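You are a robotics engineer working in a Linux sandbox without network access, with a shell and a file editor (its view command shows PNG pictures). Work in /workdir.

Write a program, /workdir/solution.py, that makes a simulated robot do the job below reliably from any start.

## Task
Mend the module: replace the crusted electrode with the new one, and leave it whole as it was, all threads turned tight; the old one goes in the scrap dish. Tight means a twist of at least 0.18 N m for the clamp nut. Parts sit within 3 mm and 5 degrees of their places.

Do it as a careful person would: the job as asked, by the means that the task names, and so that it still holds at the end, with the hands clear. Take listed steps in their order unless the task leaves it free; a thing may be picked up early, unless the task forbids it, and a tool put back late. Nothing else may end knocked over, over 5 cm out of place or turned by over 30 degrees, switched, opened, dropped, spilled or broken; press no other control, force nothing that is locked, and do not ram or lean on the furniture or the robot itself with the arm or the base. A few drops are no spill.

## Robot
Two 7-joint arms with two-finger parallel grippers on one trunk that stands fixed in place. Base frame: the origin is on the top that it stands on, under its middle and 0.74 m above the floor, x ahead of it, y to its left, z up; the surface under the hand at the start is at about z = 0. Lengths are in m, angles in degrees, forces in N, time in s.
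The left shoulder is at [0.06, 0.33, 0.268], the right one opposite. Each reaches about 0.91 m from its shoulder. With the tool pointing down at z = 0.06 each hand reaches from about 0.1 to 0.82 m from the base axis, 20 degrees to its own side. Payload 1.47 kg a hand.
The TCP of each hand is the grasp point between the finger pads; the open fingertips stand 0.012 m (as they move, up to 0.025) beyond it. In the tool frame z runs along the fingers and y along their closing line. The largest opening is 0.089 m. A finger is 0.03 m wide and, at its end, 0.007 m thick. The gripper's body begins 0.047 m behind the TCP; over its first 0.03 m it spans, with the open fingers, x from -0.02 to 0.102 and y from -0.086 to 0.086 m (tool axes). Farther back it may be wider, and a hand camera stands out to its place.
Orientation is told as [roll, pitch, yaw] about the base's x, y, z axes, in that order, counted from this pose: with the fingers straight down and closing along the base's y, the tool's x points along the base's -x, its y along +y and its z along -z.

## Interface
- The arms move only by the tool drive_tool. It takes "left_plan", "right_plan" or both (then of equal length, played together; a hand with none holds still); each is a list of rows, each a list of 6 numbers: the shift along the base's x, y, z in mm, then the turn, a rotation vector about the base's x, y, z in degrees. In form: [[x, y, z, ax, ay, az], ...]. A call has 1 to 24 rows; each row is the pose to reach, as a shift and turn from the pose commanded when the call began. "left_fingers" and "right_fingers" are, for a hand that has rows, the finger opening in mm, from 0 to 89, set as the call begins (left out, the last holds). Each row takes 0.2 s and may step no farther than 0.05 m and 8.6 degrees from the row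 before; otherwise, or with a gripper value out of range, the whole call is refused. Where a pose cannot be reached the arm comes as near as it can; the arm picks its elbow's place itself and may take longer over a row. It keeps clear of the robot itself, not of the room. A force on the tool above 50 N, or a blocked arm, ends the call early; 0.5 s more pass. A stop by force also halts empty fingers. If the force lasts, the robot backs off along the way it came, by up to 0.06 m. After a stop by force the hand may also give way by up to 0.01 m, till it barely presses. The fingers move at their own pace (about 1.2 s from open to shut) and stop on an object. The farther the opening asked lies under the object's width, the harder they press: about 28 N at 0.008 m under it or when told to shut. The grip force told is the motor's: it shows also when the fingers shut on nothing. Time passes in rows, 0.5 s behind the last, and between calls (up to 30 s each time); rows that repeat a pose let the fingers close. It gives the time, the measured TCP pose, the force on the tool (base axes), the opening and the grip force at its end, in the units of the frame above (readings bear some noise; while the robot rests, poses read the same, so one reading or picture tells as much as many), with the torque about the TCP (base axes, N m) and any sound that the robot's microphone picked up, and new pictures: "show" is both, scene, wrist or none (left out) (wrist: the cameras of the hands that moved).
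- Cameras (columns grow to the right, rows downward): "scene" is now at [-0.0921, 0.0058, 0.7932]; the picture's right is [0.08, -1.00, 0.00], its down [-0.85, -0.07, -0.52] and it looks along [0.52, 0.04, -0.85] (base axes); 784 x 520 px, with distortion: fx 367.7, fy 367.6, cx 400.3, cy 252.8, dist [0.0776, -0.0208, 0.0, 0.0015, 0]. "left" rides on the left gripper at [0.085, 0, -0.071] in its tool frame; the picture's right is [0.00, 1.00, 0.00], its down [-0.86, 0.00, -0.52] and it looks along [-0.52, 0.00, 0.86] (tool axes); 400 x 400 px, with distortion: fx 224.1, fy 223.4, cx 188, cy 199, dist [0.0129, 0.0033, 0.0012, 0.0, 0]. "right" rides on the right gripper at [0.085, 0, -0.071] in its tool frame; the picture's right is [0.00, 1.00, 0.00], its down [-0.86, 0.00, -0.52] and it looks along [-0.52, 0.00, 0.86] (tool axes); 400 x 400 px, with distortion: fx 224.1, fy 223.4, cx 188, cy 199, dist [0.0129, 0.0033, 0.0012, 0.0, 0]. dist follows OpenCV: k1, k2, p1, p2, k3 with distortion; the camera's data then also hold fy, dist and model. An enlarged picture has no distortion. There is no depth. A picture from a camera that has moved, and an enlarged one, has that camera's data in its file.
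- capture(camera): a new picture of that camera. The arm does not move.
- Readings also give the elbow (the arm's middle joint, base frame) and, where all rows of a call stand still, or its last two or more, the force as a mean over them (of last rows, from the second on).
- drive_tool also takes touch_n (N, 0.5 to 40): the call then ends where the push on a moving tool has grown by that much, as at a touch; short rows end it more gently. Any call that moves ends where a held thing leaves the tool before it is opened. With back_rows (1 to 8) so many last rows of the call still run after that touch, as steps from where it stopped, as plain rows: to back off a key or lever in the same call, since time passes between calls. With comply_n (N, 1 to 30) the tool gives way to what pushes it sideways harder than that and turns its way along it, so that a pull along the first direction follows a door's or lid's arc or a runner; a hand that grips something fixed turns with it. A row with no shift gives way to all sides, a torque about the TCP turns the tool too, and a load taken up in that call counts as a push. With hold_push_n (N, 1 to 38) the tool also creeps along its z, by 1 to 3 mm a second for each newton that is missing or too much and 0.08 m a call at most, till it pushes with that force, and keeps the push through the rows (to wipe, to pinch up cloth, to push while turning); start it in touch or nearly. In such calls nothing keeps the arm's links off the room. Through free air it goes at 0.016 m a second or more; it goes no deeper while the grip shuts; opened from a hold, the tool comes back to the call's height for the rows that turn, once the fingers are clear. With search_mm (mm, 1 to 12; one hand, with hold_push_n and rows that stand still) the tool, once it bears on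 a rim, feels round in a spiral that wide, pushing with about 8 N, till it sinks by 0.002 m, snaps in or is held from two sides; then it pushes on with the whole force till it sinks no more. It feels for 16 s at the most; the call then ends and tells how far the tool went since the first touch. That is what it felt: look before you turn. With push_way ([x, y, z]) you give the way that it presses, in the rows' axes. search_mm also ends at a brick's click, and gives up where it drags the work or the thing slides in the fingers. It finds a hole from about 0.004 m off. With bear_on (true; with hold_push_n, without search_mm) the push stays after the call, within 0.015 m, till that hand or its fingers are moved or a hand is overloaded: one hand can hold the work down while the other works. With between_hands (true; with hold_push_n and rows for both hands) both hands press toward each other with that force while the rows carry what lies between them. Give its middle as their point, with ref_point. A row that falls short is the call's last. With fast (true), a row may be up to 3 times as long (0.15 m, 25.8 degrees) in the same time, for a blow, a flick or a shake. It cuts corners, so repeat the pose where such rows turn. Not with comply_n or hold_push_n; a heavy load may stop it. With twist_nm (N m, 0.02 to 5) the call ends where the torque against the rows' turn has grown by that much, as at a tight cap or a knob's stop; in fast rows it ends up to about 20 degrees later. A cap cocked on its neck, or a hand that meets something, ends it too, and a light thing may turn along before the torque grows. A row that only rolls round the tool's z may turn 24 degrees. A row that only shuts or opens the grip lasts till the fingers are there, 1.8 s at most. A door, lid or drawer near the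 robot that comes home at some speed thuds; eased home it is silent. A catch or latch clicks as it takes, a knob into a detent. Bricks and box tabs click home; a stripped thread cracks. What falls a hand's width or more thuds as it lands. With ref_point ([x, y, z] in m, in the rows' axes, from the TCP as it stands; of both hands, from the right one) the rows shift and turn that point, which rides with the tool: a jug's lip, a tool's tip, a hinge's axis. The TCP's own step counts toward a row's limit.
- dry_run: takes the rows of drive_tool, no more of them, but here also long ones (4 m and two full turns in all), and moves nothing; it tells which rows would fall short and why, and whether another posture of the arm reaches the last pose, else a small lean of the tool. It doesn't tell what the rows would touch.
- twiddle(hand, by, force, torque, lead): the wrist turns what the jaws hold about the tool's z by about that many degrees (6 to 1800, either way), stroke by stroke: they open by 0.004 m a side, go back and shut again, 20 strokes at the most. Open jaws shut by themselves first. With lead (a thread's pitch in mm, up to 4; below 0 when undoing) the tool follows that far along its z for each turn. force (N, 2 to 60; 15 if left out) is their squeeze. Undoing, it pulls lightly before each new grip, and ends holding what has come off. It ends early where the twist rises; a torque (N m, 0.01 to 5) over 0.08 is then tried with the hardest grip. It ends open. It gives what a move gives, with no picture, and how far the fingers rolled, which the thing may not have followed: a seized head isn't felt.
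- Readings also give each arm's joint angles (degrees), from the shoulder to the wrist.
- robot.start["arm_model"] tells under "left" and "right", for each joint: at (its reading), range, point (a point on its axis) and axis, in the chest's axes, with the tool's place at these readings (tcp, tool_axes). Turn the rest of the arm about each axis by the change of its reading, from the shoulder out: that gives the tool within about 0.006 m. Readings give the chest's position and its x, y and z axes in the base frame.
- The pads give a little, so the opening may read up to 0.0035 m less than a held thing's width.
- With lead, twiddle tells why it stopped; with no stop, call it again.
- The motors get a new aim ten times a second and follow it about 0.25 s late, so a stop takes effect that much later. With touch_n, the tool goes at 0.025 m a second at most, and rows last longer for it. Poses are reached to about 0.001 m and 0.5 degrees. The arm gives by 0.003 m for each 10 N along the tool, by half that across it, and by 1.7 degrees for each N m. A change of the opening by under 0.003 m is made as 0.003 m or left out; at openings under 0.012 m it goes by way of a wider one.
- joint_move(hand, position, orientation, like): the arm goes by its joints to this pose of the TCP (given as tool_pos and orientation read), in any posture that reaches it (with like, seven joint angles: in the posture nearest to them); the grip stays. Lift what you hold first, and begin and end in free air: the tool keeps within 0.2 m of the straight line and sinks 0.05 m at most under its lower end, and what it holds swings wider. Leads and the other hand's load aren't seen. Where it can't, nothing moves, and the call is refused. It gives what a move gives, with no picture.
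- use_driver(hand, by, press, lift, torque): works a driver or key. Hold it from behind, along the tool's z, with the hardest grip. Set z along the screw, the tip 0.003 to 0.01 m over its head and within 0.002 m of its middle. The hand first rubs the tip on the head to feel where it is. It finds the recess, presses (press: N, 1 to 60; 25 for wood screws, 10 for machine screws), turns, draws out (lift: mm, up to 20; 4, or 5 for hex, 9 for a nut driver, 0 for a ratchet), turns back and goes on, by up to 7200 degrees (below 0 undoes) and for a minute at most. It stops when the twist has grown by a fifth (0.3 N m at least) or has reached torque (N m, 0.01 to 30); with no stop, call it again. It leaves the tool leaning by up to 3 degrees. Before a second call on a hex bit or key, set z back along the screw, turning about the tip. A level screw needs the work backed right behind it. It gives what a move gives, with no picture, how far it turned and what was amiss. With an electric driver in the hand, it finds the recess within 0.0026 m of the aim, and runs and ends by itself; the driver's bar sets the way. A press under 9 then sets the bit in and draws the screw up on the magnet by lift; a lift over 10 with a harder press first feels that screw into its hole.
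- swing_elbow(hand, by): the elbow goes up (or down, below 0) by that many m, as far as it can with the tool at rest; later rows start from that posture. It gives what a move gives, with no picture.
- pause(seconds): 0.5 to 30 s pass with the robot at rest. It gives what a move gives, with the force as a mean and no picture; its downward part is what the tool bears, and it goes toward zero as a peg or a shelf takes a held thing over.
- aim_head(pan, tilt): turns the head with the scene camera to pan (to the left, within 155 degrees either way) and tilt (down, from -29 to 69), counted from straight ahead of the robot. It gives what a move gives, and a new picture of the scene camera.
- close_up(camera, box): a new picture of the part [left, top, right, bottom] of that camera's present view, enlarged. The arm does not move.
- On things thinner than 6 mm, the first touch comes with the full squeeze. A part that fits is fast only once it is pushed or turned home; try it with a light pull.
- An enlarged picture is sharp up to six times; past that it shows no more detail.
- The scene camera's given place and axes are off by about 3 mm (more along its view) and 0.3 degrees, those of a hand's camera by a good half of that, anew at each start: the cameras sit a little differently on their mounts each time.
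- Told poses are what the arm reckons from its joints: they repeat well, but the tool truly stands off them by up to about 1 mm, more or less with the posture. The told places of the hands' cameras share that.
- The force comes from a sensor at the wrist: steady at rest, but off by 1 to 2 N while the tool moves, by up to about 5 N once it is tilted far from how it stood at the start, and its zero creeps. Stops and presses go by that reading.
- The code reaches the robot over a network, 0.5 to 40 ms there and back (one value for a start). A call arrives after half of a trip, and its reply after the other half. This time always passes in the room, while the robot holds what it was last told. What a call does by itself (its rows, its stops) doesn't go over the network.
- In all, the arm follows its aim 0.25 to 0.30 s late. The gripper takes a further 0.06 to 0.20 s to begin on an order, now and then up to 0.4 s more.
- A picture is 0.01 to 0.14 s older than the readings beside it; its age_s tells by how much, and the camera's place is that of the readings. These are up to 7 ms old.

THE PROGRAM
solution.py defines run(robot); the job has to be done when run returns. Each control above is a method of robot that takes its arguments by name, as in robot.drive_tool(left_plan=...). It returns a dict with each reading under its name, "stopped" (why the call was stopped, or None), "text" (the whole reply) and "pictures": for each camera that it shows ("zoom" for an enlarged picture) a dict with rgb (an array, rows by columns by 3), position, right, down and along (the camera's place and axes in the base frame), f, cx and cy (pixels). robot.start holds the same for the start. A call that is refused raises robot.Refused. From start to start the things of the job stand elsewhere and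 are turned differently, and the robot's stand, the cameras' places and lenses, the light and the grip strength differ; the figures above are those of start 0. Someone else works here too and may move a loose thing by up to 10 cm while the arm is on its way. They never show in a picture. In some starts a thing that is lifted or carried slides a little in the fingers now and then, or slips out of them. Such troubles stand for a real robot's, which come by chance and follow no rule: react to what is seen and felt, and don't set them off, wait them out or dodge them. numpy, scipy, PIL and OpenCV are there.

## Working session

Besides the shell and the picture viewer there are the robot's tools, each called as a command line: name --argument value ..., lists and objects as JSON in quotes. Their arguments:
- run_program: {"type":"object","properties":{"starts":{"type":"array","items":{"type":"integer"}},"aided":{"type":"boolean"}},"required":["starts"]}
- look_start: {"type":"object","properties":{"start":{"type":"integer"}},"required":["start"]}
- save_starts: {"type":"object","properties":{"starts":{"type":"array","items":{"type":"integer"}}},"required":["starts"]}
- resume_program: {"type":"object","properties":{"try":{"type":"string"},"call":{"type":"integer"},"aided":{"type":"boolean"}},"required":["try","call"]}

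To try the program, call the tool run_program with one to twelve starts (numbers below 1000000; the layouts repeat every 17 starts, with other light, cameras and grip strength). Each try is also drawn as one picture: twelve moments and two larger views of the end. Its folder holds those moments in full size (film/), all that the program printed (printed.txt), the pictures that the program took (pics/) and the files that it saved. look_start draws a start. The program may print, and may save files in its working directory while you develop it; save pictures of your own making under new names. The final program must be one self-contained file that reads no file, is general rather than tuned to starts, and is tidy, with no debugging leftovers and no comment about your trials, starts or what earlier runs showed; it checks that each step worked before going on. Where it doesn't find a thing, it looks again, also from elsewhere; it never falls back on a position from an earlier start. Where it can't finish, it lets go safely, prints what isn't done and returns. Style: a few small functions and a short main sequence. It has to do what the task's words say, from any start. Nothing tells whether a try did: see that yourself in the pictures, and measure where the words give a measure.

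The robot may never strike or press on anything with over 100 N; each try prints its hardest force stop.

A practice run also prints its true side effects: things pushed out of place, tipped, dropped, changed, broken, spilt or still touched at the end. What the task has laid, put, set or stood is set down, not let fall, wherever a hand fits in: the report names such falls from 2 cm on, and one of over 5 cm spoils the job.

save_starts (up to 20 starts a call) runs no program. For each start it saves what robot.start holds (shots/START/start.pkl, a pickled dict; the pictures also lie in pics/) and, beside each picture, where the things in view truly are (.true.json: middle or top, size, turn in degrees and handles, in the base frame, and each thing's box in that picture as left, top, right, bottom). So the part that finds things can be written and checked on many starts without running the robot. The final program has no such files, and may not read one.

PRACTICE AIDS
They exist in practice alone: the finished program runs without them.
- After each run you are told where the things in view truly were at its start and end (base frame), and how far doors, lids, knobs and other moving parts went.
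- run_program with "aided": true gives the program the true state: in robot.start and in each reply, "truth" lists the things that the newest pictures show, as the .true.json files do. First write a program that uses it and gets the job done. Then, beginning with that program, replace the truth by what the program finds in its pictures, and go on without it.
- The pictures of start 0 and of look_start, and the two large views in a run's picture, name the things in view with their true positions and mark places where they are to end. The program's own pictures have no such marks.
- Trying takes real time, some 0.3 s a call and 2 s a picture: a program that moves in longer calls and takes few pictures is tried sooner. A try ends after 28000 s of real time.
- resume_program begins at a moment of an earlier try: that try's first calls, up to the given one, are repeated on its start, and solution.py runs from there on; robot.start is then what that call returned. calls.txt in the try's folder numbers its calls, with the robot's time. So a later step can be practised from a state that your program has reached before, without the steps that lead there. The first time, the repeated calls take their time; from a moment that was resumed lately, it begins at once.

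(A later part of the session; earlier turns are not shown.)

```bash
cd /workdir && wc -l src/* && cat src/e_job.py
```

```text
  201 src/a_base.py
  242 src/b_vision.py
  192 src/c_arm.py
  352 src/d_plan.py
  646 src/e_job.py
 1633 total
# ---------------------------------------------------------------- finding things

SURE, FAIR, LIKELY = 0.8, 0.55, 0.45  # shares of an outline that must be found


def aim_head(bench, pan):
    return View(bench.robot.aim_head(pan=pan, tilt=62)["pictures"]["scene"])


def sightings(bench, views, part, rests, centre, radius):
    """Where a part may be, as (share, pose) with the best first, leaving out the places of the other things."""
    hits = [hit for view, rest in product(views, rests) for hit in find(view, bench.marks_of(part), rest, centre, radius)]
    distinct = []
    for share, pose in sorted(hits, key=lambda hit: -hit[0]):
        foreign = bench.map and part.seat is not None and bench.map.read(bench.map.foreign, pose[:3, 3])
        if share > LIKELY and not foreign and np.mean(bench.room_round(part, pose) < 0) < 0.45 and not any(
                matches(pose, other, 0.004, 10) or part.round and np.abs(pose - other)[:, 2:].max() < 0.004
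                for _, other in distinct):
            distinct.append((share, pose))
    return distinct


def sweep(bench, part, ways, centre, radius, views=()):
    """Sightings of a part around a point: in the views given, then with the head and the hands turned."""
    def best_in(batch):
        hits = sightings(bench, batch, part, [part.resting(way) for way in ways], [*centre, 0], radius)
        log("sweep", part.name, ["%.2f %.3f %.3f" % (s, *p[:2, 3]) for s, p in hits[:6]])  # DEV
        return hits[:3]

    yield from best_in(views)
    for pan in (0, 45, -45, 100, -100):
        for arm in bench.arms:
            with suppress(Blocked):
                travel(bench, arm, arm.within_reach(at(z=-0.04) @ arm.home @ at(yaw=pan)))
        yield from best_in([aim_head(bench, pan), *(arm.look() for arm in bench.arms)])
    raise NotFound(f"the {part.name} is nowhere to be seen")


def relocate(part, pose):
    """Note a part's new pose; all parts look alike from both ends, so it keeps its direction."""
    part.pose = pose @ at(yaw=180 * (pose[:3, 0] @ part.pose[:3, 0] < 0))


def lose(part, why):
    """Note that a part has to be looked for; gives the setback to raise."""
    part.lost = True
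    return Setback(f"the {part.name} {why}")


def locate(bench, arm, part, least=LIKELY):
    """Find a part again with the hand's camera, as someone may have moved it; gives the view if it shows it."""
    view, part = arm.look(), bench.anchor(part)
    pose, (share,), _ = fit([view], bench.marks_of(part), part.pose, mount=arm.mount)
    log("locate", part.name, round(share, 2), change(part.pose, pose), against_truth(part, pose))  # DEV
    if share < SURE:
        hits = sightings(bench, [view], part, [at(*-part.pose[:2, 3]) @ part.pose], [*part.pose[:2, 3], 0], 0.13)
        if hits and hits[0][0] > max(share + 0.15, FAIR):
            share, pose = hits[0]
            log("   sighted", round(share, 2), change(part.pose, pose), against_truth(part, pose))  # DEV
    if share < (least if tilt_of(part.pose) < 5 else 0.25):
        return None
    relocate(part, pose)
    return view


def look_over(bench, arm, part, choose):
    """Hover over the tool pose that `choose` gives for a part, until the part is seen to stay put."""
    part = bench.anchor(part)
    for _ in range(5):
        before, goal = part.pose, choose()
        travel(bench, arm, hover(arm, goal))
        view = locate(bench, arm, part)
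        if view is None:
            break
        if matches(before, part.pose, 0.02, 20):
            return view, part.pose @ np.linalg.inv(before) @ goal
    raise lose(part, "is not where it was")


def look_at_module(bench):
    """Find the module with the worker's hand crosswise over it."""
    arm, spots = bench.worker, [at(z=0.19, yaw=yaw) @ DOWN @ at(-0.075) for yaw in (90, 270)]
    return look_over(bench, arm, bench.module, lambda: best_pose(
        bench, arm, [hover(arm, bench.module.pose @ spot) for spot in spots], [bench.module])[0])[0]


def lookout(arm, place):
    return at(*place[:2, 3], 0.205, arm.easy_yaw(place)) @ DOWN


def look_round(bench, arm, place):
    """Four views of a place from over it, with the wrist turned different ways; from higher up if it is cramped."""
    def heights(pose):
        return [arm.within_reach(at(z=more) @ pose) for more in (0, 0.08, 0.16)]

    ranges = [(stroke_range(bench, arm, spot), spot) for spot in heights(lookout(arm, place))]
    ((low, _, high), spot), views = max(ranges, key=lambda entry: min(np.ptp(entry[0]), 90)), []
    for z, yaw in zip((0.055, 0, 0.055, 0), np.linspace(low, high, 4)):
        options = heights(at(z=z) @ at(*spot[:3, 3], yaw) @ DOWN)
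        travel(bench, arm, best_pose(bench, arm, options, [], np.array([0, 0.015, 0.016]))[0])
        views.append(arm.look())
    return views


def is_over_module(bench, pose):
    return (np.abs((np.linalg.inv(bench.module.pose) @ pose)[:2, 3]) < [0.135, 0.07]).all()


def inspect(bench, part, place):
    """Look round a place for a part that may lie there in any way; True if it is found."""
    def vantage(arm):
        ease = min(0.015, ease_at(bench, arm, lookout(arm, place), bench.obstacles(arm)))
        return ease - 0.1 * max(apart(arm.shoulder, place), 0.6) + 0.003 * (arm is bench.worker)

    def judge(guess, freedom, doubt):
        """How well the views show the part near a pose, which has to be supported and not inside another thing."""
        pose, shares, _ = fit(views, bench.marks_of(part), guess, freedom, arm.mount, WIDE)
        room, flat = bench.room_round(part, pose), freedom is ON_BENCH and apply(pose, part.corners)[:, 2].min() < 0.006
        return np.sort(shares)[1:].mean() - doubt - (np.mean(room < 0) > 0.6 or not flat and room.min() > 0.01), pose

    arm, module = max(bench.arms, key=vantage), bench.module.pose
    views, verdicts, searches = look_round(bench, arm, place), [(0, None)], [(part.ways, [*place[:2, 3], 0], 0.25)]
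    near_seat = part.seat is not None and apart(place, module) < 0.22
    perches, least = ((UPRIGHT,), FAIR) if part in (bench.cover, bench.bar) else ((*part.ways, ASLANT), LIKELY)
    if near_seat:
        below = [at(*place[:2, 3], z, yaw_of(place)) for z in np.arange(0.045, place[2, 3], 0.01)]
        verdicts += [judge(module @ part.seat, ON_BENCH, -0.05)]
        verdicts += [judge(pose, TUMBLED, -0.08 if part is bench.bar else 0.1) for pose in below]  # a stud may fill a hole
        searches += [(perches, [*module[:2, 3], z], 0.13) for z in (0.1, 0.11, 0.062, 0.045)]
    for ways, centre, radius in searches:
        if max(score for score, _ in verdicts) < 0.68:
            for _, pose in sightings(bench, views, part, [part.resting(way) for way in ways], centre, radius)[:8]:
                verdicts += [judge(pose, ON_BENCH, 0)] + [judge(pose, TUMBLED, 0.1)] * (part.seat is not None)
                if part is bench.bar and tilt_of(pose) < 5:
                    leaning = fit(views, part.marks, pose, 3 * TUMBLED, spans=np.geomspace(24, 6, 16))[0]
                    verdicts += [judge(leaning, TUMBLED, 0.06)]
    score, pose = max(verdicts, key=lambda verdict: verdict[0])
    show_verdicts(part, verdicts[1:], views)  # DEV
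    if score > least:
        part.pose = bench.pose_of(part)
        part.seated = near_seat and tilt_of(pose) < 4 and matches(pose, module @ part.seat, 0.003, 360)
        relocate(part, pose)
    return score > least


def recover(bench, part):
    """Find a lost part: where it was, or else wherever something looks like it within rolling distance."""
    tried = [bench.pose_of(part)]
    leads = sweep(bench, part, part.ways, tried[0][:2, 3], 0.38)
    while not inspect(bench, part, tried[-1]):
        tried.append(next(pose for _, pose in leads if all(apart(pose, place) > 0.08 for place in tried)))


def survey(bench):
    """Raise the hands out of the way, find everything and choose the arm for the work."""
    def spot(part, least):
        hits = sweep(bench, part, [UPRIGHT], BenchMap.CENTRE, 0.68, views)
        part.pose = next(pose for share, pose in hits if share > least)

    for arm in bench.arms:
        arm.lift(0.43 - arm.pose[2, 3], 0.04)
    for arm in bench.arms:
        arm.swing(arm.rest)
    views = [aim_head(bench, 0), *(arm.look() for arm in bench.arms)]
    spot(bench.module, 0.65)
    bench.leaflet.pose = find_leaflet(views[0], bench.module.pose[:3, 3])
    spot(bench.dish, 0.5)
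    spot(bench.new, 0.73)
    known = np.concatenate([bench.things(), bench.stands[bench.stands[:, 2] < 0.3], *(arm.at_home for arm in bench.arms)])
    bench.map = BenchMap(views[0], known, [bench.module.pose, bench.dish.pose, at(0.13, 0.13), at(0.13, -0.13)])
    bench.worker = max(bench.arms, key=lambda arm: merit(bench, arm))
    log("worker", bench.worker.side, np.round(bench.map.walls, 2).tolist())  # DEV


def calibrate(bench):
    """Learn how the worker's camera really sits, from several views of the module."""
    arm, module = bench.worker, bench.module
    views = look_round(bench, arm, module.pose)
    hits = sightings(bench, views[::2], module, [UPRIGHT], module.pose[:3, 3], 0.13)[:3]
    pose, shares, correction = max((fit(views, bench.marks_of(module), start, mount=MOUNT, spans=WIDE)
                                    for _, start in [(0, module.pose), *hits]), key=lambda result: result[1].mean())
    log("calibrate", shares.round(2), change(np.eye(4), correction), against_truth(module, pose))  # DEV
    if shares.mean() < FAIR or shares.min() < 0.3:
        raise lose(module, "is not seen alike from all sides")
    module.pose, arm.correction, arm.mount = pose, correction, np.zeros(6)


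def find_direction(bench):
    """The open module's ends differ only by the colours of the electrodes."""
    view, module = look_at_module(bench), bench.module
    shares = [fit([view], bench.marks_of(module), module.pose @ at(yaw=yaw))[1][0] for yaw in (0, 180)]
    log("direction", np.round(shares, 2))  # DEV
    if shares[1] > shares[0]:
        for electrode in (bench.old, bench.new, *bench.others):
            electrode.seat = at(-2 * electrode.seat[0, 3]) @ electrode.seat
    confirm(bench, bench.old, view)


def confirm(bench, part, view):
    """Make sure that a view shows a part where it is thought to be."""
    pose, (share,), _ = max((fit([view], marks, bench.pose_of(part)) for marks in (part.marks[:1], part.marks)),
                            key=lambda result: result[1][0])
    log("confirm", part.name, round(share, 2), change(bench.pose_of(part), pose))  # DEV
    if share < LIKELY or apart(pose, bench.pose_of(part)) > 0.005:
        raise lose(part, "is not in its place")


def shows_collar(view, nut):
    """A nut's collar belongs underneath; on top it shows as a brass wall under the brass face."""
    wall = apply(fit([view], nut.marks[:1], nut.pose)[0], disc(0.0182, 0.0138))
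    rgb = view.sample(view.project(wall[np.argsort(view.local(wall)[:, 2])[None, :3]]))
    log("collar", np.median(rgb @ YELLOW / (rgb.mean(2) + 0.1)).round(2))  # DEV
    return np.median(rgb @ YELLOW / (rgb.mean(2) + 0.1)) > 0.25


def is_scrapped(bench):
    """Look into the dish; True if the crusted electrode's red cap shows there."""
    arm, hold = dish_arm(bench), np.linalg.inv(grips(bench.old)[0])
    view, _ = look_over(bench, arm, bench.dish, lambda: over_dish(bench, arm, hold))
    rgb = view.sample(view.project(apply(bench.dish.pose, level_grid((0, 0), 0.04, 0.001, 0.025))))
    log("red in dish", np.mean(rgb @ RED > 0.6 * rgb.mean(2)))  # DEV
    if np.mean(rgb @ RED > 0.6 * rgb.mean(2)) < 0.008:
        return False
    bench.old.pose = bench.dish.pose
    return True


# ---------------------------------------------------------------- taking and placing

def lower_to(arm, goal):
    """Go to a pose among things, slowly enough to stop at a touch."""
    if arm.move(goal, 0.005, touch_n=6) or not matches(arm.pose, goal, 0.004, 5):
        arm.mishaps.append(goal)
        raise Setback(f"the {arm.side} hand touched something on its way down")


def close_on(arm, part, squeeze=0.012):
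    """Shut the fingers on a part and make sure that it is between them."""
    hold = np.linalg.inv(arm.pose) @ part.pose
    width = part.width(hold)
    askew = width if part.round else np.ptp(apply(hold, part.knob)[:, 1])
    arm.fingers(width - squeeze)
    log("gap", part.name, arm.read("finger_gap"), arm.read("grasp_force"), arm.read("contact_force"))  # DEV
    if not width - 0.0035 < arm.read("finger_gap") < askew + 0.002:
        part.lost = not part.seated
        raise Setback(f"the fingers missed the {part.name}")


def see_hold(arm, freedom=SLIDING):
    """Note how the held part lies in the fingers."""
    spans = WIDE if freedom is SLIDING else WIDE[3:]
    pose, (share,), _ = fit([arm.look()], arm.load.marks, arm.pose @ arm.hold, freedom, spans=spans)
    log("hold", arm.load.name, round(share, 2), change(arm.hold, np.linalg.inv(arm.pose) @ pose), held(arm))  # DEV
    hold = np.linalg.inv(arm.pose) @ pose
    if share > 0.3 and abs(apply(hold, arm.load.knob.mean(0))[1]) < 0.002:
        arm.hold = hold


def back_off(arm):
    arm.fingers(min(0.089, arm.read("finger_gap") + 0.012))
    rise(arm)


def let_go(arm, place):
    arm.load.pose, arm.load = place, None
    back_off(arm)


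def push(arm):
    """The force with which the hand bears down; below 0 for a pull."""
    return arm.read("contact_force")[2]


def pick_up(arm, part):
    """With the fingers shut on a part: see how it lies in them, and draw it off its place."""
    arm.load, arm.hold = part, hold_of(part, part.pose, arm.pose)
    see_hold(arm, ON_BENCH)
    height = 0.026 if part.seated else 0.008
    arm.lift(height, 0.004)
    log("lifted", arm.read("contact_force"))  # DEV
    if push(arm) < -9:
        arm.lift(-height, 0.004)
        let_go(arm, part.pose)
        raise lose(part, "does not come off")
    part.seated = part.lost = False


def take(bench, arm, part, any_way=False):
    _, tool = look_over(bench, arm, part, lambda: best_grip(bench, arm, part, any_way)[0])
    grip, back = np.linalg.inv(bench.pose_of(part)) @ tool, at(z=-0.04)
    log("take", part.name, arm.side, "lean %.0f tilt %.0f" % (tilt_of(tool @ DOWN), tilt_of(bench.pose_of(part))))  # DEV
    if ease_at(bench, arm, tool, bench.obstacles(arm, [part, bench.module])) < -0.02:
        raise lose(part, "is out of reach")
    arm.fingers(part.width(np.linalg.inv(grip)) + (0.02 if any_way else 0.03))
    lower_to(arm, tool @ back)
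    if not locate(bench, arm, part) or apart(tool, bench.pose_of(part) @ grip) > 0.015:
        raise Setback(f"the {part.name} has moved")
    part.pose = bench.pose_of(part)
    arm.move(part.pose @ grip @ back)
    lower_to(arm, part.pose @ grip)
    arm.settle(part.pose @ grip)
    if part.round and tilt_of(part.pose) < 5 and shows_collar(arm.look(), part):
        part.pose = part.pose @ at(z=0.016) @ UPSIDE_DOWN
        raise Setback("the nut is upside down")
    close_on(arm, part)
    pick_up(arm, part)


def set_down(bench, arm, place):
    """Carry what the hand holds to a place, lower it until it stands, and let go."""
    goal = place @ np.linalg.inv(arm.hold)
    carry(bench, arm, goal)
    arm.move(at(z=0.012) @ goal, 0.005, touch_n=4)
    touched = arm.move(at(z=-0.02) @ goal, 0.002, touch_n=3)
    log("set_down", arm.load.name, bool(touched), change(goal, arm.pose), place[:3, 3].round(3), round(tilt_of(place)))  # DEV
    if not touched or arm.pose[2, 3] > goal[2, 3] + 0.018:
        bench.map.rule_out(place)
        raise Setback(f"the {arm.load.name} finds no rest there")
    let_go(arm, place)


def park(bench, arm, taker):
    set_down(bench, arm, free_place(bench, arm, taker, arm.load, arm.hold)[0])


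def relay(bench, part, taker):
    """Move a part, with the hand that can best take it, to a free place where the taker can have it."""
    if part.seated:
        arm = bench.worker
        (unscrew if part.round else take)(bench, arm, part)
    else:
        arm = max(bench.arms, key=lambda each: best_grip(bench, each, part, True)[1] + 0.003 * (each is taker))
        take(bench, arm, part, any_way=True)
    park(bench, arm, taker)


def topple(bench, arm, part):
    """Push a long part over that stands on its narrow side, where no grip can right it."""
    over = at(*apply(part.pose, part.knob.mean(0))[:2], 0.039, np.degrees(np.arctan2(*part.pose[1::-1, 0])))
    sides = [over @ at(y=y, yaw=yaw) @ DOWN for y in (-0.028, 0.028) for yaw in range(0, 360, 90)]
    tool = best_pose(bench, arm, sides, [part])[0]
    arm.fingers(0)
    travel(bench, arm, hover(arm, tool))
    part.lost = True
    lower_to(arm, tool)
    arm.move(at(*1.1 * (over - tool)[:2, 3]) @ tool, 0.004, touch_n=4)
    raise Setback(f"the {part.name} stood on its side")


def make_handy(bench, arm, part):
    """See to it that a part stands upright where an arm can easily take it from above."""
    for _ in range(5):
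        if arm is bench.worker if part.seated else tilt_of(part.pose) < 5 and best_grip(bench, arm, part)[1] > EASY:
            return
        if not righting_grips(part, bench.pose_of(part)):
            topple(bench, arm, part)
        neighbour = hindrance(bench, arm, part)
        relay(bench, neighbour or part, bench.worker if neighbour else arm)
    raise Setback(f"the {part.name} cannot be stood within reach")


def rock(arm, radius):
    """Press lightly while circling and swaying, so that a held part finds its way in."""
    phase = np.arange(1, 25) * np.pi / 24
    circle = radius * np.sin(phase)[:, None] * np.c_[np.cos(6 * phase), np.sin(6 * phase)]
    arm.drive(np.c_[circle, np.zeros((24, 3)), 400 * radius * np.sin(4 * phase)], hold_push_n=4)


def feel_round(arm, radius):
    arm.drive(np.zeros((3, 6)), hold_push_n=5, search_mm=1000 * radius)


def hook_on(arm, place):
    """Bring one end of the cover down over the module's plate first, then level it."""
    goal, tilted = (pose @ np.linalg.inv(arm.hold) for pose in (place, place @ at(0.0012, pitch=1.5)))
    if not arm.move(at(z=0.014) @ tilted, 0.005, touch_n=4):
        arm.move(at(z=-0.003) @ tilted, 0.002, touch_n=3)
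    sway = np.outer(0.0015 * np.sin(np.arange(1, 13) * np.pi / 6), place[:3, 1])
    arm.drive(np.c_[sway, np.zeros((12, 3))], hold_push_n=4)
    arm.shift(difference(tilted, goal) * [1, 1, 0, 1, 1, 1], 0.0005, 0.2, hold_push_n=4)


def press_home(arm):
    """Push the held cover down, harder and harder, until it snaps in."""
    steps = 0
    while "snap" not in arm.heard and push(arm) < 40 and steps < 20:
        arm.lift(-0.002, 0.001)
        steps += 1
    log("pressed", steps, arm.read("contact_force"), arm.heard)  # DEV
    arm.lift(0.002 * steps, 0.004)
    if "snap" not in arm.heard:
        raise Setback("the cover does not snap in")


def is_down(arm, place):
    """Whether the held part has come down to a place; it may have slid in the fingers on the way."""
    def height():
        return (arm.pose @ arm.hold - place)[2, 3]

    if height() > 0.002:
        see_hold(arm)
    log("is_down", arm.load.name, change(place, arm.pose @ arm.hold), arm.read("contact_force"))  # DEV
    return height() < 0.002


def insert(bench, arm, part, entry):
    """Put the held part into the module; it begins to go in at `entry` over where it comes to rest."""
    turns = range(0, 360, 30) if part.round else (0, 180) if part is bench.new else (0,)
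    goals = [bench.module.pose @ part.seat @ at(yaw=yaw) @ np.linalg.inv(arm.hold) for yaw in turns]
    place = best_pose(bench, arm, goals, [bench.module])[0] @ arm.hold
    carry(bench, arm, place @ np.linalg.inv(arm.hold))
    see_hold(arm)
    goal = place @ np.linalg.inv(arm.hold)
    if part is bench.cover:
        lower_to(arm, at(z=0.03) @ goal)
        hook_on(arm, place)
    else:
        lower_to(arm, at(z=entry + 0.008) @ goal)
        arm.settle(at(z=entry + 0.006) @ goal)
        arm.move(at(z=-0.005) @ goal, 0.002, touch_n=3)
    remedies = [(rock, 0.0012), (rock, 0.002), (rock, 0.0028)]
    remedies.insert(0 if part in (bench.new, bench.bar) else 3, (feel_round, 0.003))
    while not is_down(arm, place):
        if not remedies:
            raise Setback(f"the {part.name} does not go in")
        remedy, radius = remedies.pop(0)
        remedy(arm, radius)
    if part is bench.cover:
        press_home(arm)
    part.seated = True
    let_go(arm, place)


# ---------------------------------------------------------------- the nuts

AJAR, SOFT, HARD = 0.0356, 0.006, 0.018  # the fingers' opening between strokes; squeezes under a nut's width


def stroke_start(bench, nut, yaw):
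    return grips(nut, at(*bench.pose_of(nut)[:3, 3], yaw))[0]


def straddle(bench, arm, nut, sense):
    """Bring the open fingers round a nut, the wrist's axis on its stud, ready to turn it.

    `sense` is 1 for undoing and -1 for doing up. Gives the yaw at which a stroke begins, and its angle.
    """
    arm.fingers(AJAR + 0.022)
    look_at_module(bench)
    yaws = stroke_range(bench, arm, stroke_start(bench, nut, 0))[::sense]
    if np.ptp(yaws) < 50:
        raise Setback("there is no room to turn the nut")
    nut.pose, above = bench.pose_of(nut), at(z=0.024) @ stroke_start(bench, nut, yaws[1])
    travel(bench, arm, hover(arm, above))
    lower_to(arm, above)
    views = [arm.look()]
    arm.spin(yaws[0] - yaws[1])
    seen, shares, _ = fit(views + [arm.look()], nut.marks[:1], nut.pose, ON_BENCH + [0, 0, 0.003, 0, 0, 0])
    log("straddle", np.round(yaws), shares.round(2), change(nut.pose, seen))  # DEV
    if shares.mean() < LIKELY:
        raise lose(nut, "is not on its stud")
    bench.module.pose = at(*(seen - nut.pose)[:2, 3]) @ bench.module.pose
    nut.seat[2, 3] = np.clip(seen[2, 3], NUT_DOWN, NUT_FREE)
    arm.fingers(AJAR)
    lower_to(arm, stroke_start(bench, nut, yaws[0]))
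    arm.settle(stroke_start(bench, nut, yaws[0]))
    return yaws[0], yaws[2] - yaws[0]


def turn_nut(arm, nut, stroke, squeeze, pull=0.0, **options):
    """Grip a nut and turn it through a stroke, following its thread; gives the angle that it went."""
    def height_after(angle):
        return np.clip(nut.seat[2, 3] + PITCH * angle / 360, NUT_DOWN, NUT_FREE)

    close_on(arm, nut, squeeze)
    yaw, climb = yaw_of(arm.pose), 0 if "hold_push_n" in options else height_after(stroke) - nut.seat[2, 3]
    stopped = arm.spin(stroke, climb + pull, **options)
    angle = stroke / 2 + wrap(yaw_of(arm.pose) - yaw - stroke / 2)
    nut.seat[2, 3] = height_after(angle)
    log("stroke", round(angle), "%.1f" % (1000 * (nut.seat[2, 3] - NUT_DOWN)), arm.read("contact_force"), twist(arm), stopped and stopped[:40])  # DEV
    return angle, stopped


def wind_back(bench, arm, nut, yaw, stroke):
    """Let go of a nut and return to the beginning of the stroke."""
    arm.fingers(AJAR)
    arm.spin(-stroke / 2 - wrap(yaw_of(arm.pose) - yaw - stroke / 2))
    if not matches(arm.pose, stroke_start(bench, nut, yaw), 0.0009, 5):
        arm.settle(stroke_start(bench, nut, yaw))


def unscrew(bench, arm, nut):
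    """Turn a nut off its stud, stroke by stroke, and lift it."""
    yaw, stroke = straddle(bench, arm, nut, 1)
    for count in range(int(3600 / stroke)):
        at_top = nut.seat[2, 3] >= NUT_FREE
        turn_nut(arm, nut, stroke, HARD if at_top or not count else SOFT, pull=0.002 * at_top)
        if at_top:
            arm.lift(0.002, 0.001)
            log("tug", count, arm.read("contact_force"))  # DEV
            if push(arm) > -3:
                nut.pose = arm.pose @ np.linalg.inv(grips(nut)[0])
                return pick_up(arm, nut)
        wind_back(bench, arm, nut, yaw, stroke)
    raise Setback("the nut does not come off")


def twist(arm):
    return arm.read("wrist_torque")[2]


def tighten(arm, nut):
    """Turn a nut that seems to be down a little at a time; True once it is tight."""
    rest = twist(arm)
    close_on(arm, nut, HARD)
    for _ in range(25):
        arm.spin(-2)
        if twist(arm) - rest > TIGHT:
            log("tight", _, twist(arm), rest, arm.read("contact_force"))  # DEV
            return True
    return False


def screw_down(bench, arm, nut):
    """Turn a nut that sits on its stud down to the bar, and tighten it."""
    yaw, stroke = straddle(bench, arm, nut, -1)
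    turned, expected, balks = 0, 360 * (nut.seat[2, 3] - NUT_DOWN) / PITCH, 0
    while turned < expected + 1100 and balks < 3:
        angle, stopped = turn_nut(arm, nut, stroke, SOFT, twist_nm=0.1, **({"hold_push_n": 3} if turned < 300 else {}))
        turned, balks = turned - angle, balks + 1 if angle > -30 else 0
        wind_back(bench, arm, nut, yaw, stroke)
        if stopped and turned > expected - 700:
            log("down", turned, expected)  # DEV
            if tighten(arm, nut):
                nut.seat[2, 3] = NUT_DOWN
                arm.fingers(AJAR)
                return rise(arm)
            wind_back(bench, arm, nut, yaw, stroke)
    raise lose(nut, "does not run down its thread")


# ---------------------------------------------------------------- the job

def take_off(bench, part):
    if part.seated:
        relay(bench, part, bench.worker)


def scrap(bench, part):
    """Stand a part in the scrap dish."""
    if is_scrapped(bench):
        return
    arm = dish_arm(bench)
    make_handy(bench, arm, part)
    take(bench, arm, part)
    carry(bench, arm, over_dish(bench, arm, arm.hold))
    if not locate(bench, arm, bench.dish, 0.3):
        raise lose(bench.dish, "is not where it was")
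    set_down(bench, arm, over_dish(bench, arm, arm.hold) @ arm.hold)
    if not is_scrapped(bench):
        raise lose(part, "is not in the dish")


def put_on(bench, part, entry):
    if not part.seated:
        make_handy(bench, bench.worker, part)
        look_at_module(bench)
        take(bench, bench.worker, part)
        insert(bench, bench.worker, part, entry)
    confirm(bench, part, look_at_module(bench))


def fasten(bench, nut):
    put_on(bench, nut, 0.005)
    screw_down(bench, bench.worker, nut)


def withdraw(bench):
    for arm in bench.arms:
        travel(bench, arm, arm.home)


def regroup(bench):
    """Get the hands empty and clear; find what has been lost, and stand it on the bench."""
    for arm in bench.arms:
        if arm.load:
            park(bench, arm, arm)
        elif arm.is_low:
            back_off(arm)
    for part in bench.parts:
        if part.lost and not (part is bench.old and is_scrapped(bench)):
            recover(bench, part)
            if part.seat is not None and is_over_module(bench, bench.pose_of(part)):
                relay(bench, part, bench.worker)
        part.lost = False


def attempt(bench, step, *arguments):
    """Do a step; after a setback, regroup and try it again."""
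    patience = 12
    while True:
        try:
            regroup(bench)
            return step(bench, *arguments)
        except Setback as setback:
            log("SETBACK", setback)  # DEV
            patience -= setback.cost
            if patience <= 0:
                raise


def give_up(bench):
    """Put down what is held, right where it is, and draw the hands back."""
    for arm in bench.arms:
        with suppress(Setback):
            if arm.load:
                arm.lift(-0.3, 0.005, touch_n=3)
                arm.load = None
            back_off(arm)
    with suppress(Setback):
        withdraw(bench)


def run(robot):
    bench = Bench(robot)
    watch(bench)  # DEV
    steps = [("find the parts", survey),
             ("measure the module", calibrate),
             ("take the cover off", take_off, bench.cover),
             *(("take a nut off", take_off, nut) for nut in bench.nuts),
             ("take the bar off", take_off, bench.bar),
             ("find the crusted electrode", find_direction),
             ("scrap the crusted electrode", scrap, bench.old),
             ("fit the new electrode", put_on, bench.new, 0.022),
             ("put the bar on", put_on, bench.bar, 0.023),
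             *(("screw a nut tight", fasten, nut) for nut in bench.nuts),
             ("put the cover on", put_on, bench.cover, 0.008),
             ("draw the hands back", withdraw)]
    for done, (name, *step) in enumerate(steps):
        log("==", name)  # DEV
        try:
            attempt(bench, *step)
        except Setback as setback:
            give_up(bench)
            print(f"Stopped because {setback}. Not done:", ", ".join(step[0] for step in steps[done:]))
            return
```

```bash
cd /workdir && cat src/d_plan.py
```

```text
# ---------------------------------------------------------------- the bench, and planning on it

TRUNK = np.array([[-0.01, 0, z, 0.055 if z < 0.1 else 0.04] for z in np.arange(0.03, 0.6, 0.04)])
ROOMY = 0.03  # a clearance past which more does not matter
EASY = 0.008  # one that is enough for taking a part
HEADROOM = 0.014  # under what is carried
MOST_LEAN = 62  # of the tool


class Bench:
    """The robot's arms and all that is known of the things before them."""

    def __init__(self, robot):
        self.robot, self.readings = robot, dict(robot.start)
        self.arms = [Arm(robot, side, self.readings) for side in ("left", "right")]
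        self.module, self.cover, self.bar, self.dish = make_module(), make_cover(), make_bar(), make_dish()
        self.nuts = [make_nut(x) for x in STUDS]
        self.old = make_electrode("crusted electrode", -0.028, RED, BROWN)
        self.new = make_electrode("new electrode", -0.028, RED, seated=False)
        self.others = [make_electrode("electrode", x, cap) for x, cap in ((-0.056, YELLOW), (0, GREEN), (0.028, BLUE))]
        self.leaflet = make_leaflet()
        self.parts = [self.module, self.dish, self.leaflet, self.cover, *self.nuts, self.bar, self.old, self.new]
        bases = [[*arm.shoulder[:2, 3], z, 0.068] for arm in self.arms for z in (0.03, 0.08, 0.13)]
        self.stands = np.r_[TRUNK, bases]
        self.map, self.worker = None, None

    def other(self, arm):
        return self.arms[1 - self.arms.index(arm)]

    def pose_of(self, part):
        return self.module.pose @ part.seat if part.seated else part.pose

    def anchor(self, part):
        """What has to be found to know where a part is."""
        return self.module if part.seated else part

    def marks_of(self, part):
        """What a camera sees of a part; of the module, also of what shows of the parts in it."""
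        if part is not self.module:
            return part.marks
        shown = [inner for inner in (self.cover, *self.nuts) if inner.seated]
        if len(shown) < 2:
            shown += [self.bar] if self.bar.seated else self.others
        return part.marks + [(apply(inner.seat, inner.marks[0][0]), inner.marks[0][1]) for inner in shown]

    def things(self, ignore=()):
        """Balls that fill the things on the bench. What is in the module is ignored with it."""
        dropped = [part for part in self.parts if part.lost and not part.seated and part.seat is not None]
        ignore = [*ignore, *dropped, *(arm.load for arm in self.arms)]
        present = [part for part in self.parts
                   if self.anchor(part).pose is not None and part not in ignore and self.anchor(part) not in ignore]
        return np.concatenate([np.zeros((0, 4))] + [moved(self.pose_of(part), part.shape) for part in present])

    def gaps_to_module(self, points, but):
        """How far some points lie outside the module and what is seated in it, but for one part."""
        inside = [apply(part.seat, part.corners) for part in self.parts + self.others if part.seated and part is not but]
        local = apply(np.linalg.inv(self.module.pose), points)
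        beyond = [np.maximum(solid.min(0) - local, local - solid.max(0)) for solid in MODULE_SOLIDS + inside]
        return np.linalg.norm(np.maximum(beyond, 0), axis=2).min(0)

    def room_round(self, part, pose):
        """How far each ball of a part at a pose lies from the other things; below 0 if it is in one."""
        points, taken = apply(pose, part.shape[:, :3]), self.things([part, self.module])
        gaps = (cdist(points, taken[:, :3]) - taken[:, 3]).min(1, initial=1) - 0.004
        return gaps if part is self.module else np.minimum(gaps, self.gaps_to_module(points, part) - 0.001)

    def obstacles(self, arm, ignore=()):
        return np.r_[self.things(ignore), self.stands, self.other(arm).at_home]

    def clearance(self, arm, joints, obstacles):
        body = arm.body(joints)
        to_things = (cdist(body[:, :3], obstacles[:, :3]) - obstacles[:, 3]).min(1)
        gaps = np.minimum(to_things, self.map.to_wall(body) if self.map else 1) - body[:, 3]
        return min(gaps.min(), 3 * bottom_of(body[:10 + len(PALM)]), ROOMY)

    def ease(self, arm, joints, obstacles):
        """How good a posture is: its clearance, less if the joints are near their ends."""
        return -1.0 if joints is None else min(self.clearance(arm, joints, obstacles), 0.002 * arm.slack(joints))


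def hover(arm, pose):
    """A pose over the given one at which the hand and its load are clear of the loose parts."""
    return arm.within_reach(at(z=max(0, CLEAR_Z - bottom_of(arm.hand(pose)))) @ pose)


def rise(arm):
    """Draw the hand up, straight at first, until it is clear of the loose parts."""
    if arm.is_low:
        arm.lift(0.025, 0.008)
        arm.move(hover(arm, arm.pose), 0.015)


def risk_of(bench, arm, postures, obstacles):
    """How near an arm comes to things on its way through some postures: 0 if all is roomy, over 5 at a touch."""
    gaps = np.array([bench.clearance(arm, joints, obstacles) for start, end in zip(postures, postures[1:])
                     for joints in np.linspace(start, end, int(np.abs(end - start).max() / 6) + 4)[1:]])
    return ((1 - gaps / ROOMY) ** 3).mean() + 5 * max(0, 1 - gaps.min() / 0.015) ** 2


def plan_route(bench, arm, goal):
    """The risk and the postures of a way to a pose: straight, else higher up, else with a detour."""
    def consider(postures, effort):
        routes.append((risk_of(bench, arm, postures, obstacles) + effort, postures))
        return min(routes, key=lambda route: route[0])

    obstacles, end, routes = bench.obstacles(arm), arm.solve(goal), []
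    risk, route = consider([arm.joints, end], 0)
    for tried, height in enumerate((0.26, 0.32, 0.38, 0.44, 0.5), 1):
        if risk > 0.05 * tried:
            ups = [at(z=height - pose[2, 3]) @ pose for pose in (arm.pose, goal) if pose[2, 3] < height - 0.01]
            risk, route = consider([arm.joints, *(arm.solve(arm.within_reach(up)) for up in ups), end], 0.03 * tried)
    for swerve in np.random.default_rng(len(arm.mishaps)).normal(0, 25, (80, 7)):
        leg = np.abs(np.diff(route, axis=0)).sum(1).argmax() + 1
        via = (route[leg - 1] + route[leg]) / 2 + swerve
        if risk > 6 and arm.slack(via) > 5:
            risk, route = consider([*route[:leg], via, *route[leg:]], 0.5 * len(route))
    len(routes) > 1 and log("travel", arm.side, [round(r, 2) for r, _ in routes[:6]], len(routes), round(risk, 2), len(route))  # DEV
    return risk, route


def travel(bench, arm, goal):
    """Go through free air to a pose, with the other arm out of the way."""
    other = bench.other(arm)
    if not matches(other.pose, other.home, 0.01, 5) and goal is not arm.home:
        travel(bench, other, other.home)
    risk, route = plan_route(bench, arm, goal)
    try:
        if risk > 25 and goal is not arm.home:
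            raise Blocked(f"the {arm.side} arm finds no clear way")
        for joints in route[1:]:
            arm.swing(joints)
    except Blocked:
        arm.mishaps.append(goal)
        raise


def rise_needed(shape, obstacles):
    """How far some balls have to rise to pass over the bench and the obstacles."""
    over = (shape[:, 3:] + obstacles[:, 3] + HEADROOM) ** 2 - cdist(shape[:, :2], obstacles[:, :2], "sqeuclidean")
    rises = (obstacles[:, 2] + np.sqrt(np.abs(over)) - shape[:, 2:3])[over > 0]
    return rises.max(initial=HEADROOM - bottom_of(shape))


def low_way(bench, arm, goal):
    """Tool poses that lead to just over a goal, low over what is on the way; None if the arm cannot follow them."""
    obstacles, joints, end = bench.obstacles(arm), arm.joints, arm.solve(goal)
    if end is None:
        return None
    count = int(max(np.abs(end - joints).max() / 4, apart(arm.pose, goal) / 0.008)) + 2
    track = [arm.pose] + [arm.linkage(between)[2] for between in np.linspace(joints, end, count)[1:]]
    heights = [pose[2, 3] + rise_needed(arm.hand(pose), obstacles[obstacles[:, 2] < 0.3]) for pose in track]
    way = [at(z=height - pose[2, 3]) @ pose for pose, height in zip(track, ndimage.maximum_filter1d(heights, 3))]
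    for pose in way:
        joints = arm.solve(pose, joints)
        if bench.ease(arm, joints, obstacles) < 0.006:
            return None
    return None if arm.solve(goal, joints) is None else way


def carry(bench, arm, goal):
    """Take what the hand holds to a point over a tool pose, and no higher than is needed."""
    way = low_way(bench, arm, goal)
    log("carry", arm.load.name, way and "%d up to %.3f, ends %.3f over" % (len(way), max(p[2, 3] for p in way), way[-1][2, 3] - goal[2, 3]))  # DEV
    if way:
        with suppress(Blocked):
            return arm.follow(way)
        log("carry blocked", arm.readings["stopped"], arm.joints, arm.readings["text"][:300])  # DEV
    rise(arm)
    travel(bench, arm, hover(arm, goal))


def clear_of(tool, floor):
    """A tool pose, raised until the fingertips are clear of a level floor."""
    return at(z=max(0, floor - apply(tool, box(0.03, 0.04, FINGERTIP, FINGERTIP))[:, 2].min())) @ tool


def grips(part, pose=at(), any_way=False):
    """Tool poses at which the fingers can take a part at a pose: from over its top, or in any way."""
    yaws = range(0, 360, 30 if part.round else 90 if any_way else 180)
    pitches = [0, 180] + [sign * pitch for sign in (1, -1) for pitch in (20, 33, 45, 60, 90, 120, 135, 150)]
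    skews = (0, 15, -15) if any_way and "electrode" in part.name and pose[2, 3] < 0.02 else (0,)
    tools = []
    for yaw, pitch, skew in product(yaws, pitches if any_way else [0], skews):
        grip = at(*part.knob.mean(0), yaw + skew, pitch) @ DOWN @ at(z=0.015 - FINGERTIP)
        tool = clear_of(pose @ clear_of(grip, part.knob[:, 2].min()), 0.001)
        if tilt_of(tool @ DOWN) < MOST_LEAN and abs(tool[2, 1]) < 0.45 and part.width(np.linalg.inv(grip)) < 0.06:
            tools.append(tool)
    return tools


def cramped_grips(bench, part, tools):
    """Of some grips on a loose part, those for which the module leaves room, shifted as little as that takes."""
    for tool in tools:
        half, level = part.width(np.linalg.inv(tool) @ part.pose) / 2, np.cross(tool[:3, 1], [0, 0, 1])
        finger = balls(box(0.032, 0.018, -0.02, FINGERTIP), 0.002) + [0, half + 0.011, 0, 0]
        hand, length = np.r_[finger, finger * [1, -1, 1, 1], FINGERS[:2], PALM, WRIST], np.ptp(apply(part.pose, part.knob) @ level)
        for aside, up in product(sorted(np.linspace(-0.48, 0.48, 11), key=abs), (0, 0.006)):
            shifted = at(*aside * length * level[:2], up) @ tool
            if (bench.gaps_to_module(apply(shifted, hand[:, :3]), part) > hand[:, 3]).all():
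                yield shifted
                break


def hold_of(part, pose, tool):
    """How a part at a pose comes to lie in the tool's frame when the fingers shut on it."""
    hold = np.linalg.inv(tool) @ pose
    across, middle = hold[1, :3] * [1, 1, 0], apply(hold, part.knob.mean(0))
    turn = np.cross(hold[:3, :3] @ (across if part.round else across.round()), [0, 1, 0])
    return frame(middle * [1, 0, 1], Rotation.from_rotvec(turn).as_matrix()) @ at(*-middle) @ hold


def landing(part, hold):
    """The most upright pose, on the origin, in which a part can be set down from a hold."""
    held = DOWN @ hold
    lean = np.degrees(np.arctan2(held[0, 2], held[2, 2]))
    rests = [part.resting(at(yaw=-yaw_of(held)) @ at(pitch=tilt - lean) @ held) for tilt in (0, 90, -90, 180)]
    tools = [rest @ np.linalg.inv(hold) for rest in rests]
    return rests[np.argmax([tilt_of(tool @ DOWN) < MOST_LEAN + 3 and bottom_of(moved(tool, PALM)) > 0.005 for tool in tools])]


def righting_grips(part, pose):
    """The grips for a part at a pose from which it can be set down most upright."""
    tools = grips(part, pose, any_way=tilt_of(pose) > 5)
    tilts = np.round([tilt_of(landing(part, hold_of(part, pose, tool))) for tool in tools], -1)
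    return [tool for tool, tilt in zip(tools, tilts) if tilt == tilts.min()]


def ease_at(bench, arm, pose, obstacles):
    """How well an arm can come down to a tool pose; less where it has failed before."""
    joints = arm.solve(pose)
    ease = bench.ease(arm, joints, obstacles)
    if ease > -0.02:
        try:
            above = arm.solve(hover(arm, pose))
        except Setback:
            return -1.0
        ease = min(ease, *(bench.clearance(arm, between, obstacles) for between in (above, (above + joints) / 2)),
                   *(0.01 + bench.clearance(arm, between, TRUNK) / 2 for between in np.linspace(above, arm.rest, 7)[1:4]))
    return ease - 0.012 * sum(matches(pose, failed, 0.2, 25) and apart(pose, failed) < 0.06 for failed in arm.mishaps)


def best_pose(bench, arm, poses, ignore, drawbacks=0):
    """Of some tool poses, the easiest for an arm (the least turn decides among equals), and its ease."""
    obstacles = bench.obstacles(arm, ignore)
    eases = np.array([ease_at(bench, arm, pose, obstacles) for pose in poses])
    eases = np.minimum(eases, 3 * eases) - drawbacks
    turns = np.array([abs(wrap(yaw_of(pose) - yaw_of(arm.pose))) for pose in poses])
    best = np.argmax(eases - 1e-5 * turns)
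    return poses[best], eases[best]


def best_grip(bench, arm, part, any_way=False):
    """The best tool pose for taking a part, and its ease: one that leans little and suits what comes next."""
    pose, seat = bench.pose_of(part), bench.module.pose @ part.seat
    tools = grips(part, pose, any_way)
    if not tools:
        raise Setback(f"the {part.name} lies so that it cannot be taken")
    by_module = any_way and bench.gaps_to_module(apply(pose, part.corners), part).min() < 0.03
    cramped = list(cramped_grips(bench, part, tools)) if by_module else []
    tools = cramped or tools
    holds = [hold_of(part, pose, tool) for tool in tools]
    drawbacks = 1e-4 * np.array([tilt_of(tool @ DOWN) + 2 * np.linalg.norm(difference(pose, tool @ hold)[3:])
                                 + 3 * tilt_of(landing(part, hold)) + 1000 * np.linalg.norm(apply(hold, part.knob.mean(0)))
                                 for tool, hold in zip(tools, holds)])
    if part in (bench.cover, bench.bar) and not any_way:
        obstacles = bench.obstacles(arm, [part, bench.module])
        drawbacks -= [min(0.015, ease_at(bench, arm, seat @ np.linalg.inv(hold), obstacles)) for hold in holds]
    in_module = apart(pose, seat) < 0.015 and pose[2, 3] > 0.03
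    return best_pose(bench, arm, tools, [part, bench.module] if in_module or cramped else [part], drawbacks - drawbacks.min())


def hindrance(bench, arm, part):
    """A loose neighbour that alone keeps an arm from taking a part; None if there is none."""
    def is_easy(*without):
        return best_pose(bench, arm, righting_grips(part, part.pose), [part, *without])[1] > EASY

    neighbours = [other for other in bench.parts if other.seat is not None and not other.seated]
    return None if part.seated or is_easy() else next(filter(is_easy, neighbours), None)


def stroke_range(bench, arm, place):
    """Tool yaws (low, middle, high) through which the hand can turn at a place; it sets out from the middle."""
    obstacles = bench.obstacles(arm, [bench.module])

    def farthest(middle, step, least):
        joints, reached = None, middle
        for yaw in middle + step * np.arange(14):
            joints = arm.solve(at(*place[:3, 3], yaw) @ DOWN, joints)
            if bench.ease(arm, joints, obstacles) < least:
                break
            reached = yaw
        return reached

    for least in (0.018, 0.01, 0.003):
        ranges = [(farthest(middle, -10, least), middle, farthest(middle, 10, least))
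                  for middle in arm.easy_yaw(place) + np.array([0, 50, -50, 100, -100])]
        widest = max(ranges, key=lambda yaws: round(yaws[2] - yaws[0]))
        if widest[2] - widest[0] > 100:
            break
    return widest


def ease_in_dish(bench, arm):
    return best_pose(bench, arm, grips(bench.old, bench.dish.pose) + grips(bench.old, bench.dish.pose @ at(yaw=90)), [bench.dish])[1]


def dish_arm(bench):
    return max(bench.arms, key=lambda arm: ease_in_dish(bench, arm) + 0.025 * (arm is bench.worker))


def over_dish(bench, arm, hold):
    """The best tool pose for standing what is held in the dish."""
    spots = [at(x, 0, 0.004, yaw) for x in (0, 0.012, -0.012) for yaw in range(0, 360, 45)]
    return best_pose(bench, arm, [bench.dish.pose @ spot @ np.linalg.inv(hold) for spot in spots], [bench.dish])[0]


def merit(bench, arm):
    """How well an arm is placed for the work on the module, and for the ways to and from it."""
    work = min(best_grip(bench, arm, part)[1] for part in (bench.cover, *bench.nuts))
    if work < 0.005:
        return work - 1
    strokes = [np.ptp(stroke_range(bench, arm, grips(nut, bench.pose_of(nut))[0])) for nut in bench.nuts]
    errands = sum(ease > EASY for ease in (best_grip(bench, arm, bench.new)[1], ease_in_dish(bench, arm)))
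    _, way = free_place(bench, arm, arm, bench.cover, np.linalg.inv(grips(bench.cover)[0]))
    return min(work, 0.02) + 5e-5 * min(strokes) + 0.004 * errands - 0.025 * way


def free_place(bench, arm, taker, part, hold):
    """A bare place where an arm can set a part down and the taker can have it again, and the cost of going there."""
    points = level_grid(arm.shoulder[:2, 3], 0.66, 0.02).reshape(-1, 3)
    points = points[(bench.map.read(bench.map.bare, points) > 0.02) & (points[:, 0] > 0.05)]
    yaws, rest = np.repeat(np.arange(0, 360, 20), len(points)), landing(part, hold)
    points, tool = np.tile(points, (18, 1)), rest @ np.linalg.inv(hold)
    length, width, height = np.ptp(apply(rest, part.corners), axis=0)
    along = np.c_[np.cos(np.radians(yaws)), np.sin(np.radians(yaws)), 0 * yaws]
    spine = points + np.linspace(-0.5, 0.5, 7)[:, None, None] * (length - width) * along
    things, elbow_room = bench.things()[:, :3], apply(bench.pose_of(bench.new), disc(1.7 * height, 0))
    bare, inland, spare = (bench.map.read(layer, spine).min(0) - width / 2 for layer in (
        bench.map.bare, bench.map.inland, bench.map.distance_to(np.r_[things, elbow_room])))
    way, turn = np.linspace(points, bench.module.pose[:3, 3], 12), np.abs(wrap(yaws + yaw_of(tool) - yaw_of(arm.pose)))
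    behind = bench.map.read(bench.map.distance_to(things[things[:, 2] > CLEAR_Z]), way).min(0) < 0.04
    cost = np.linalg.norm(way[0] - way[-1], axis=1) + 4e-4 * turn + 0.3 * behind + np.maximum(0.2 - inland, 0)
    order, obstacles, next_grips = np.argsort(cost), bench.obstacles(arm), righting_grips(part, rest)
    for care, limit in ((1, 0.35), (0.7, 0.5), (0.7, np.inf), (0.4, np.inf), (0.2, np.inf)):
        fits = (cost < limit) & (bare > care * 0.03) & (spare > care * (0.05 + 0.5 * height))
        for index in order[fits[order]]:
            spot = at(*points[index], yaws[index])
            if (all(0.22 + 0.1 * care < apart(spot, each.shoulder) < 0.68 for each in (arm, taker))
                    and ease_at(bench, arm, spot @ tool, obstacles) > care * 0.028
                    and best_pose(bench, taker, spot @ np.array(next_grips), [part])[1] > care * 0.028):
                return spot @ rest, cost[index]
    raise Setback(f"there is no room to set the {part.name} down")
```

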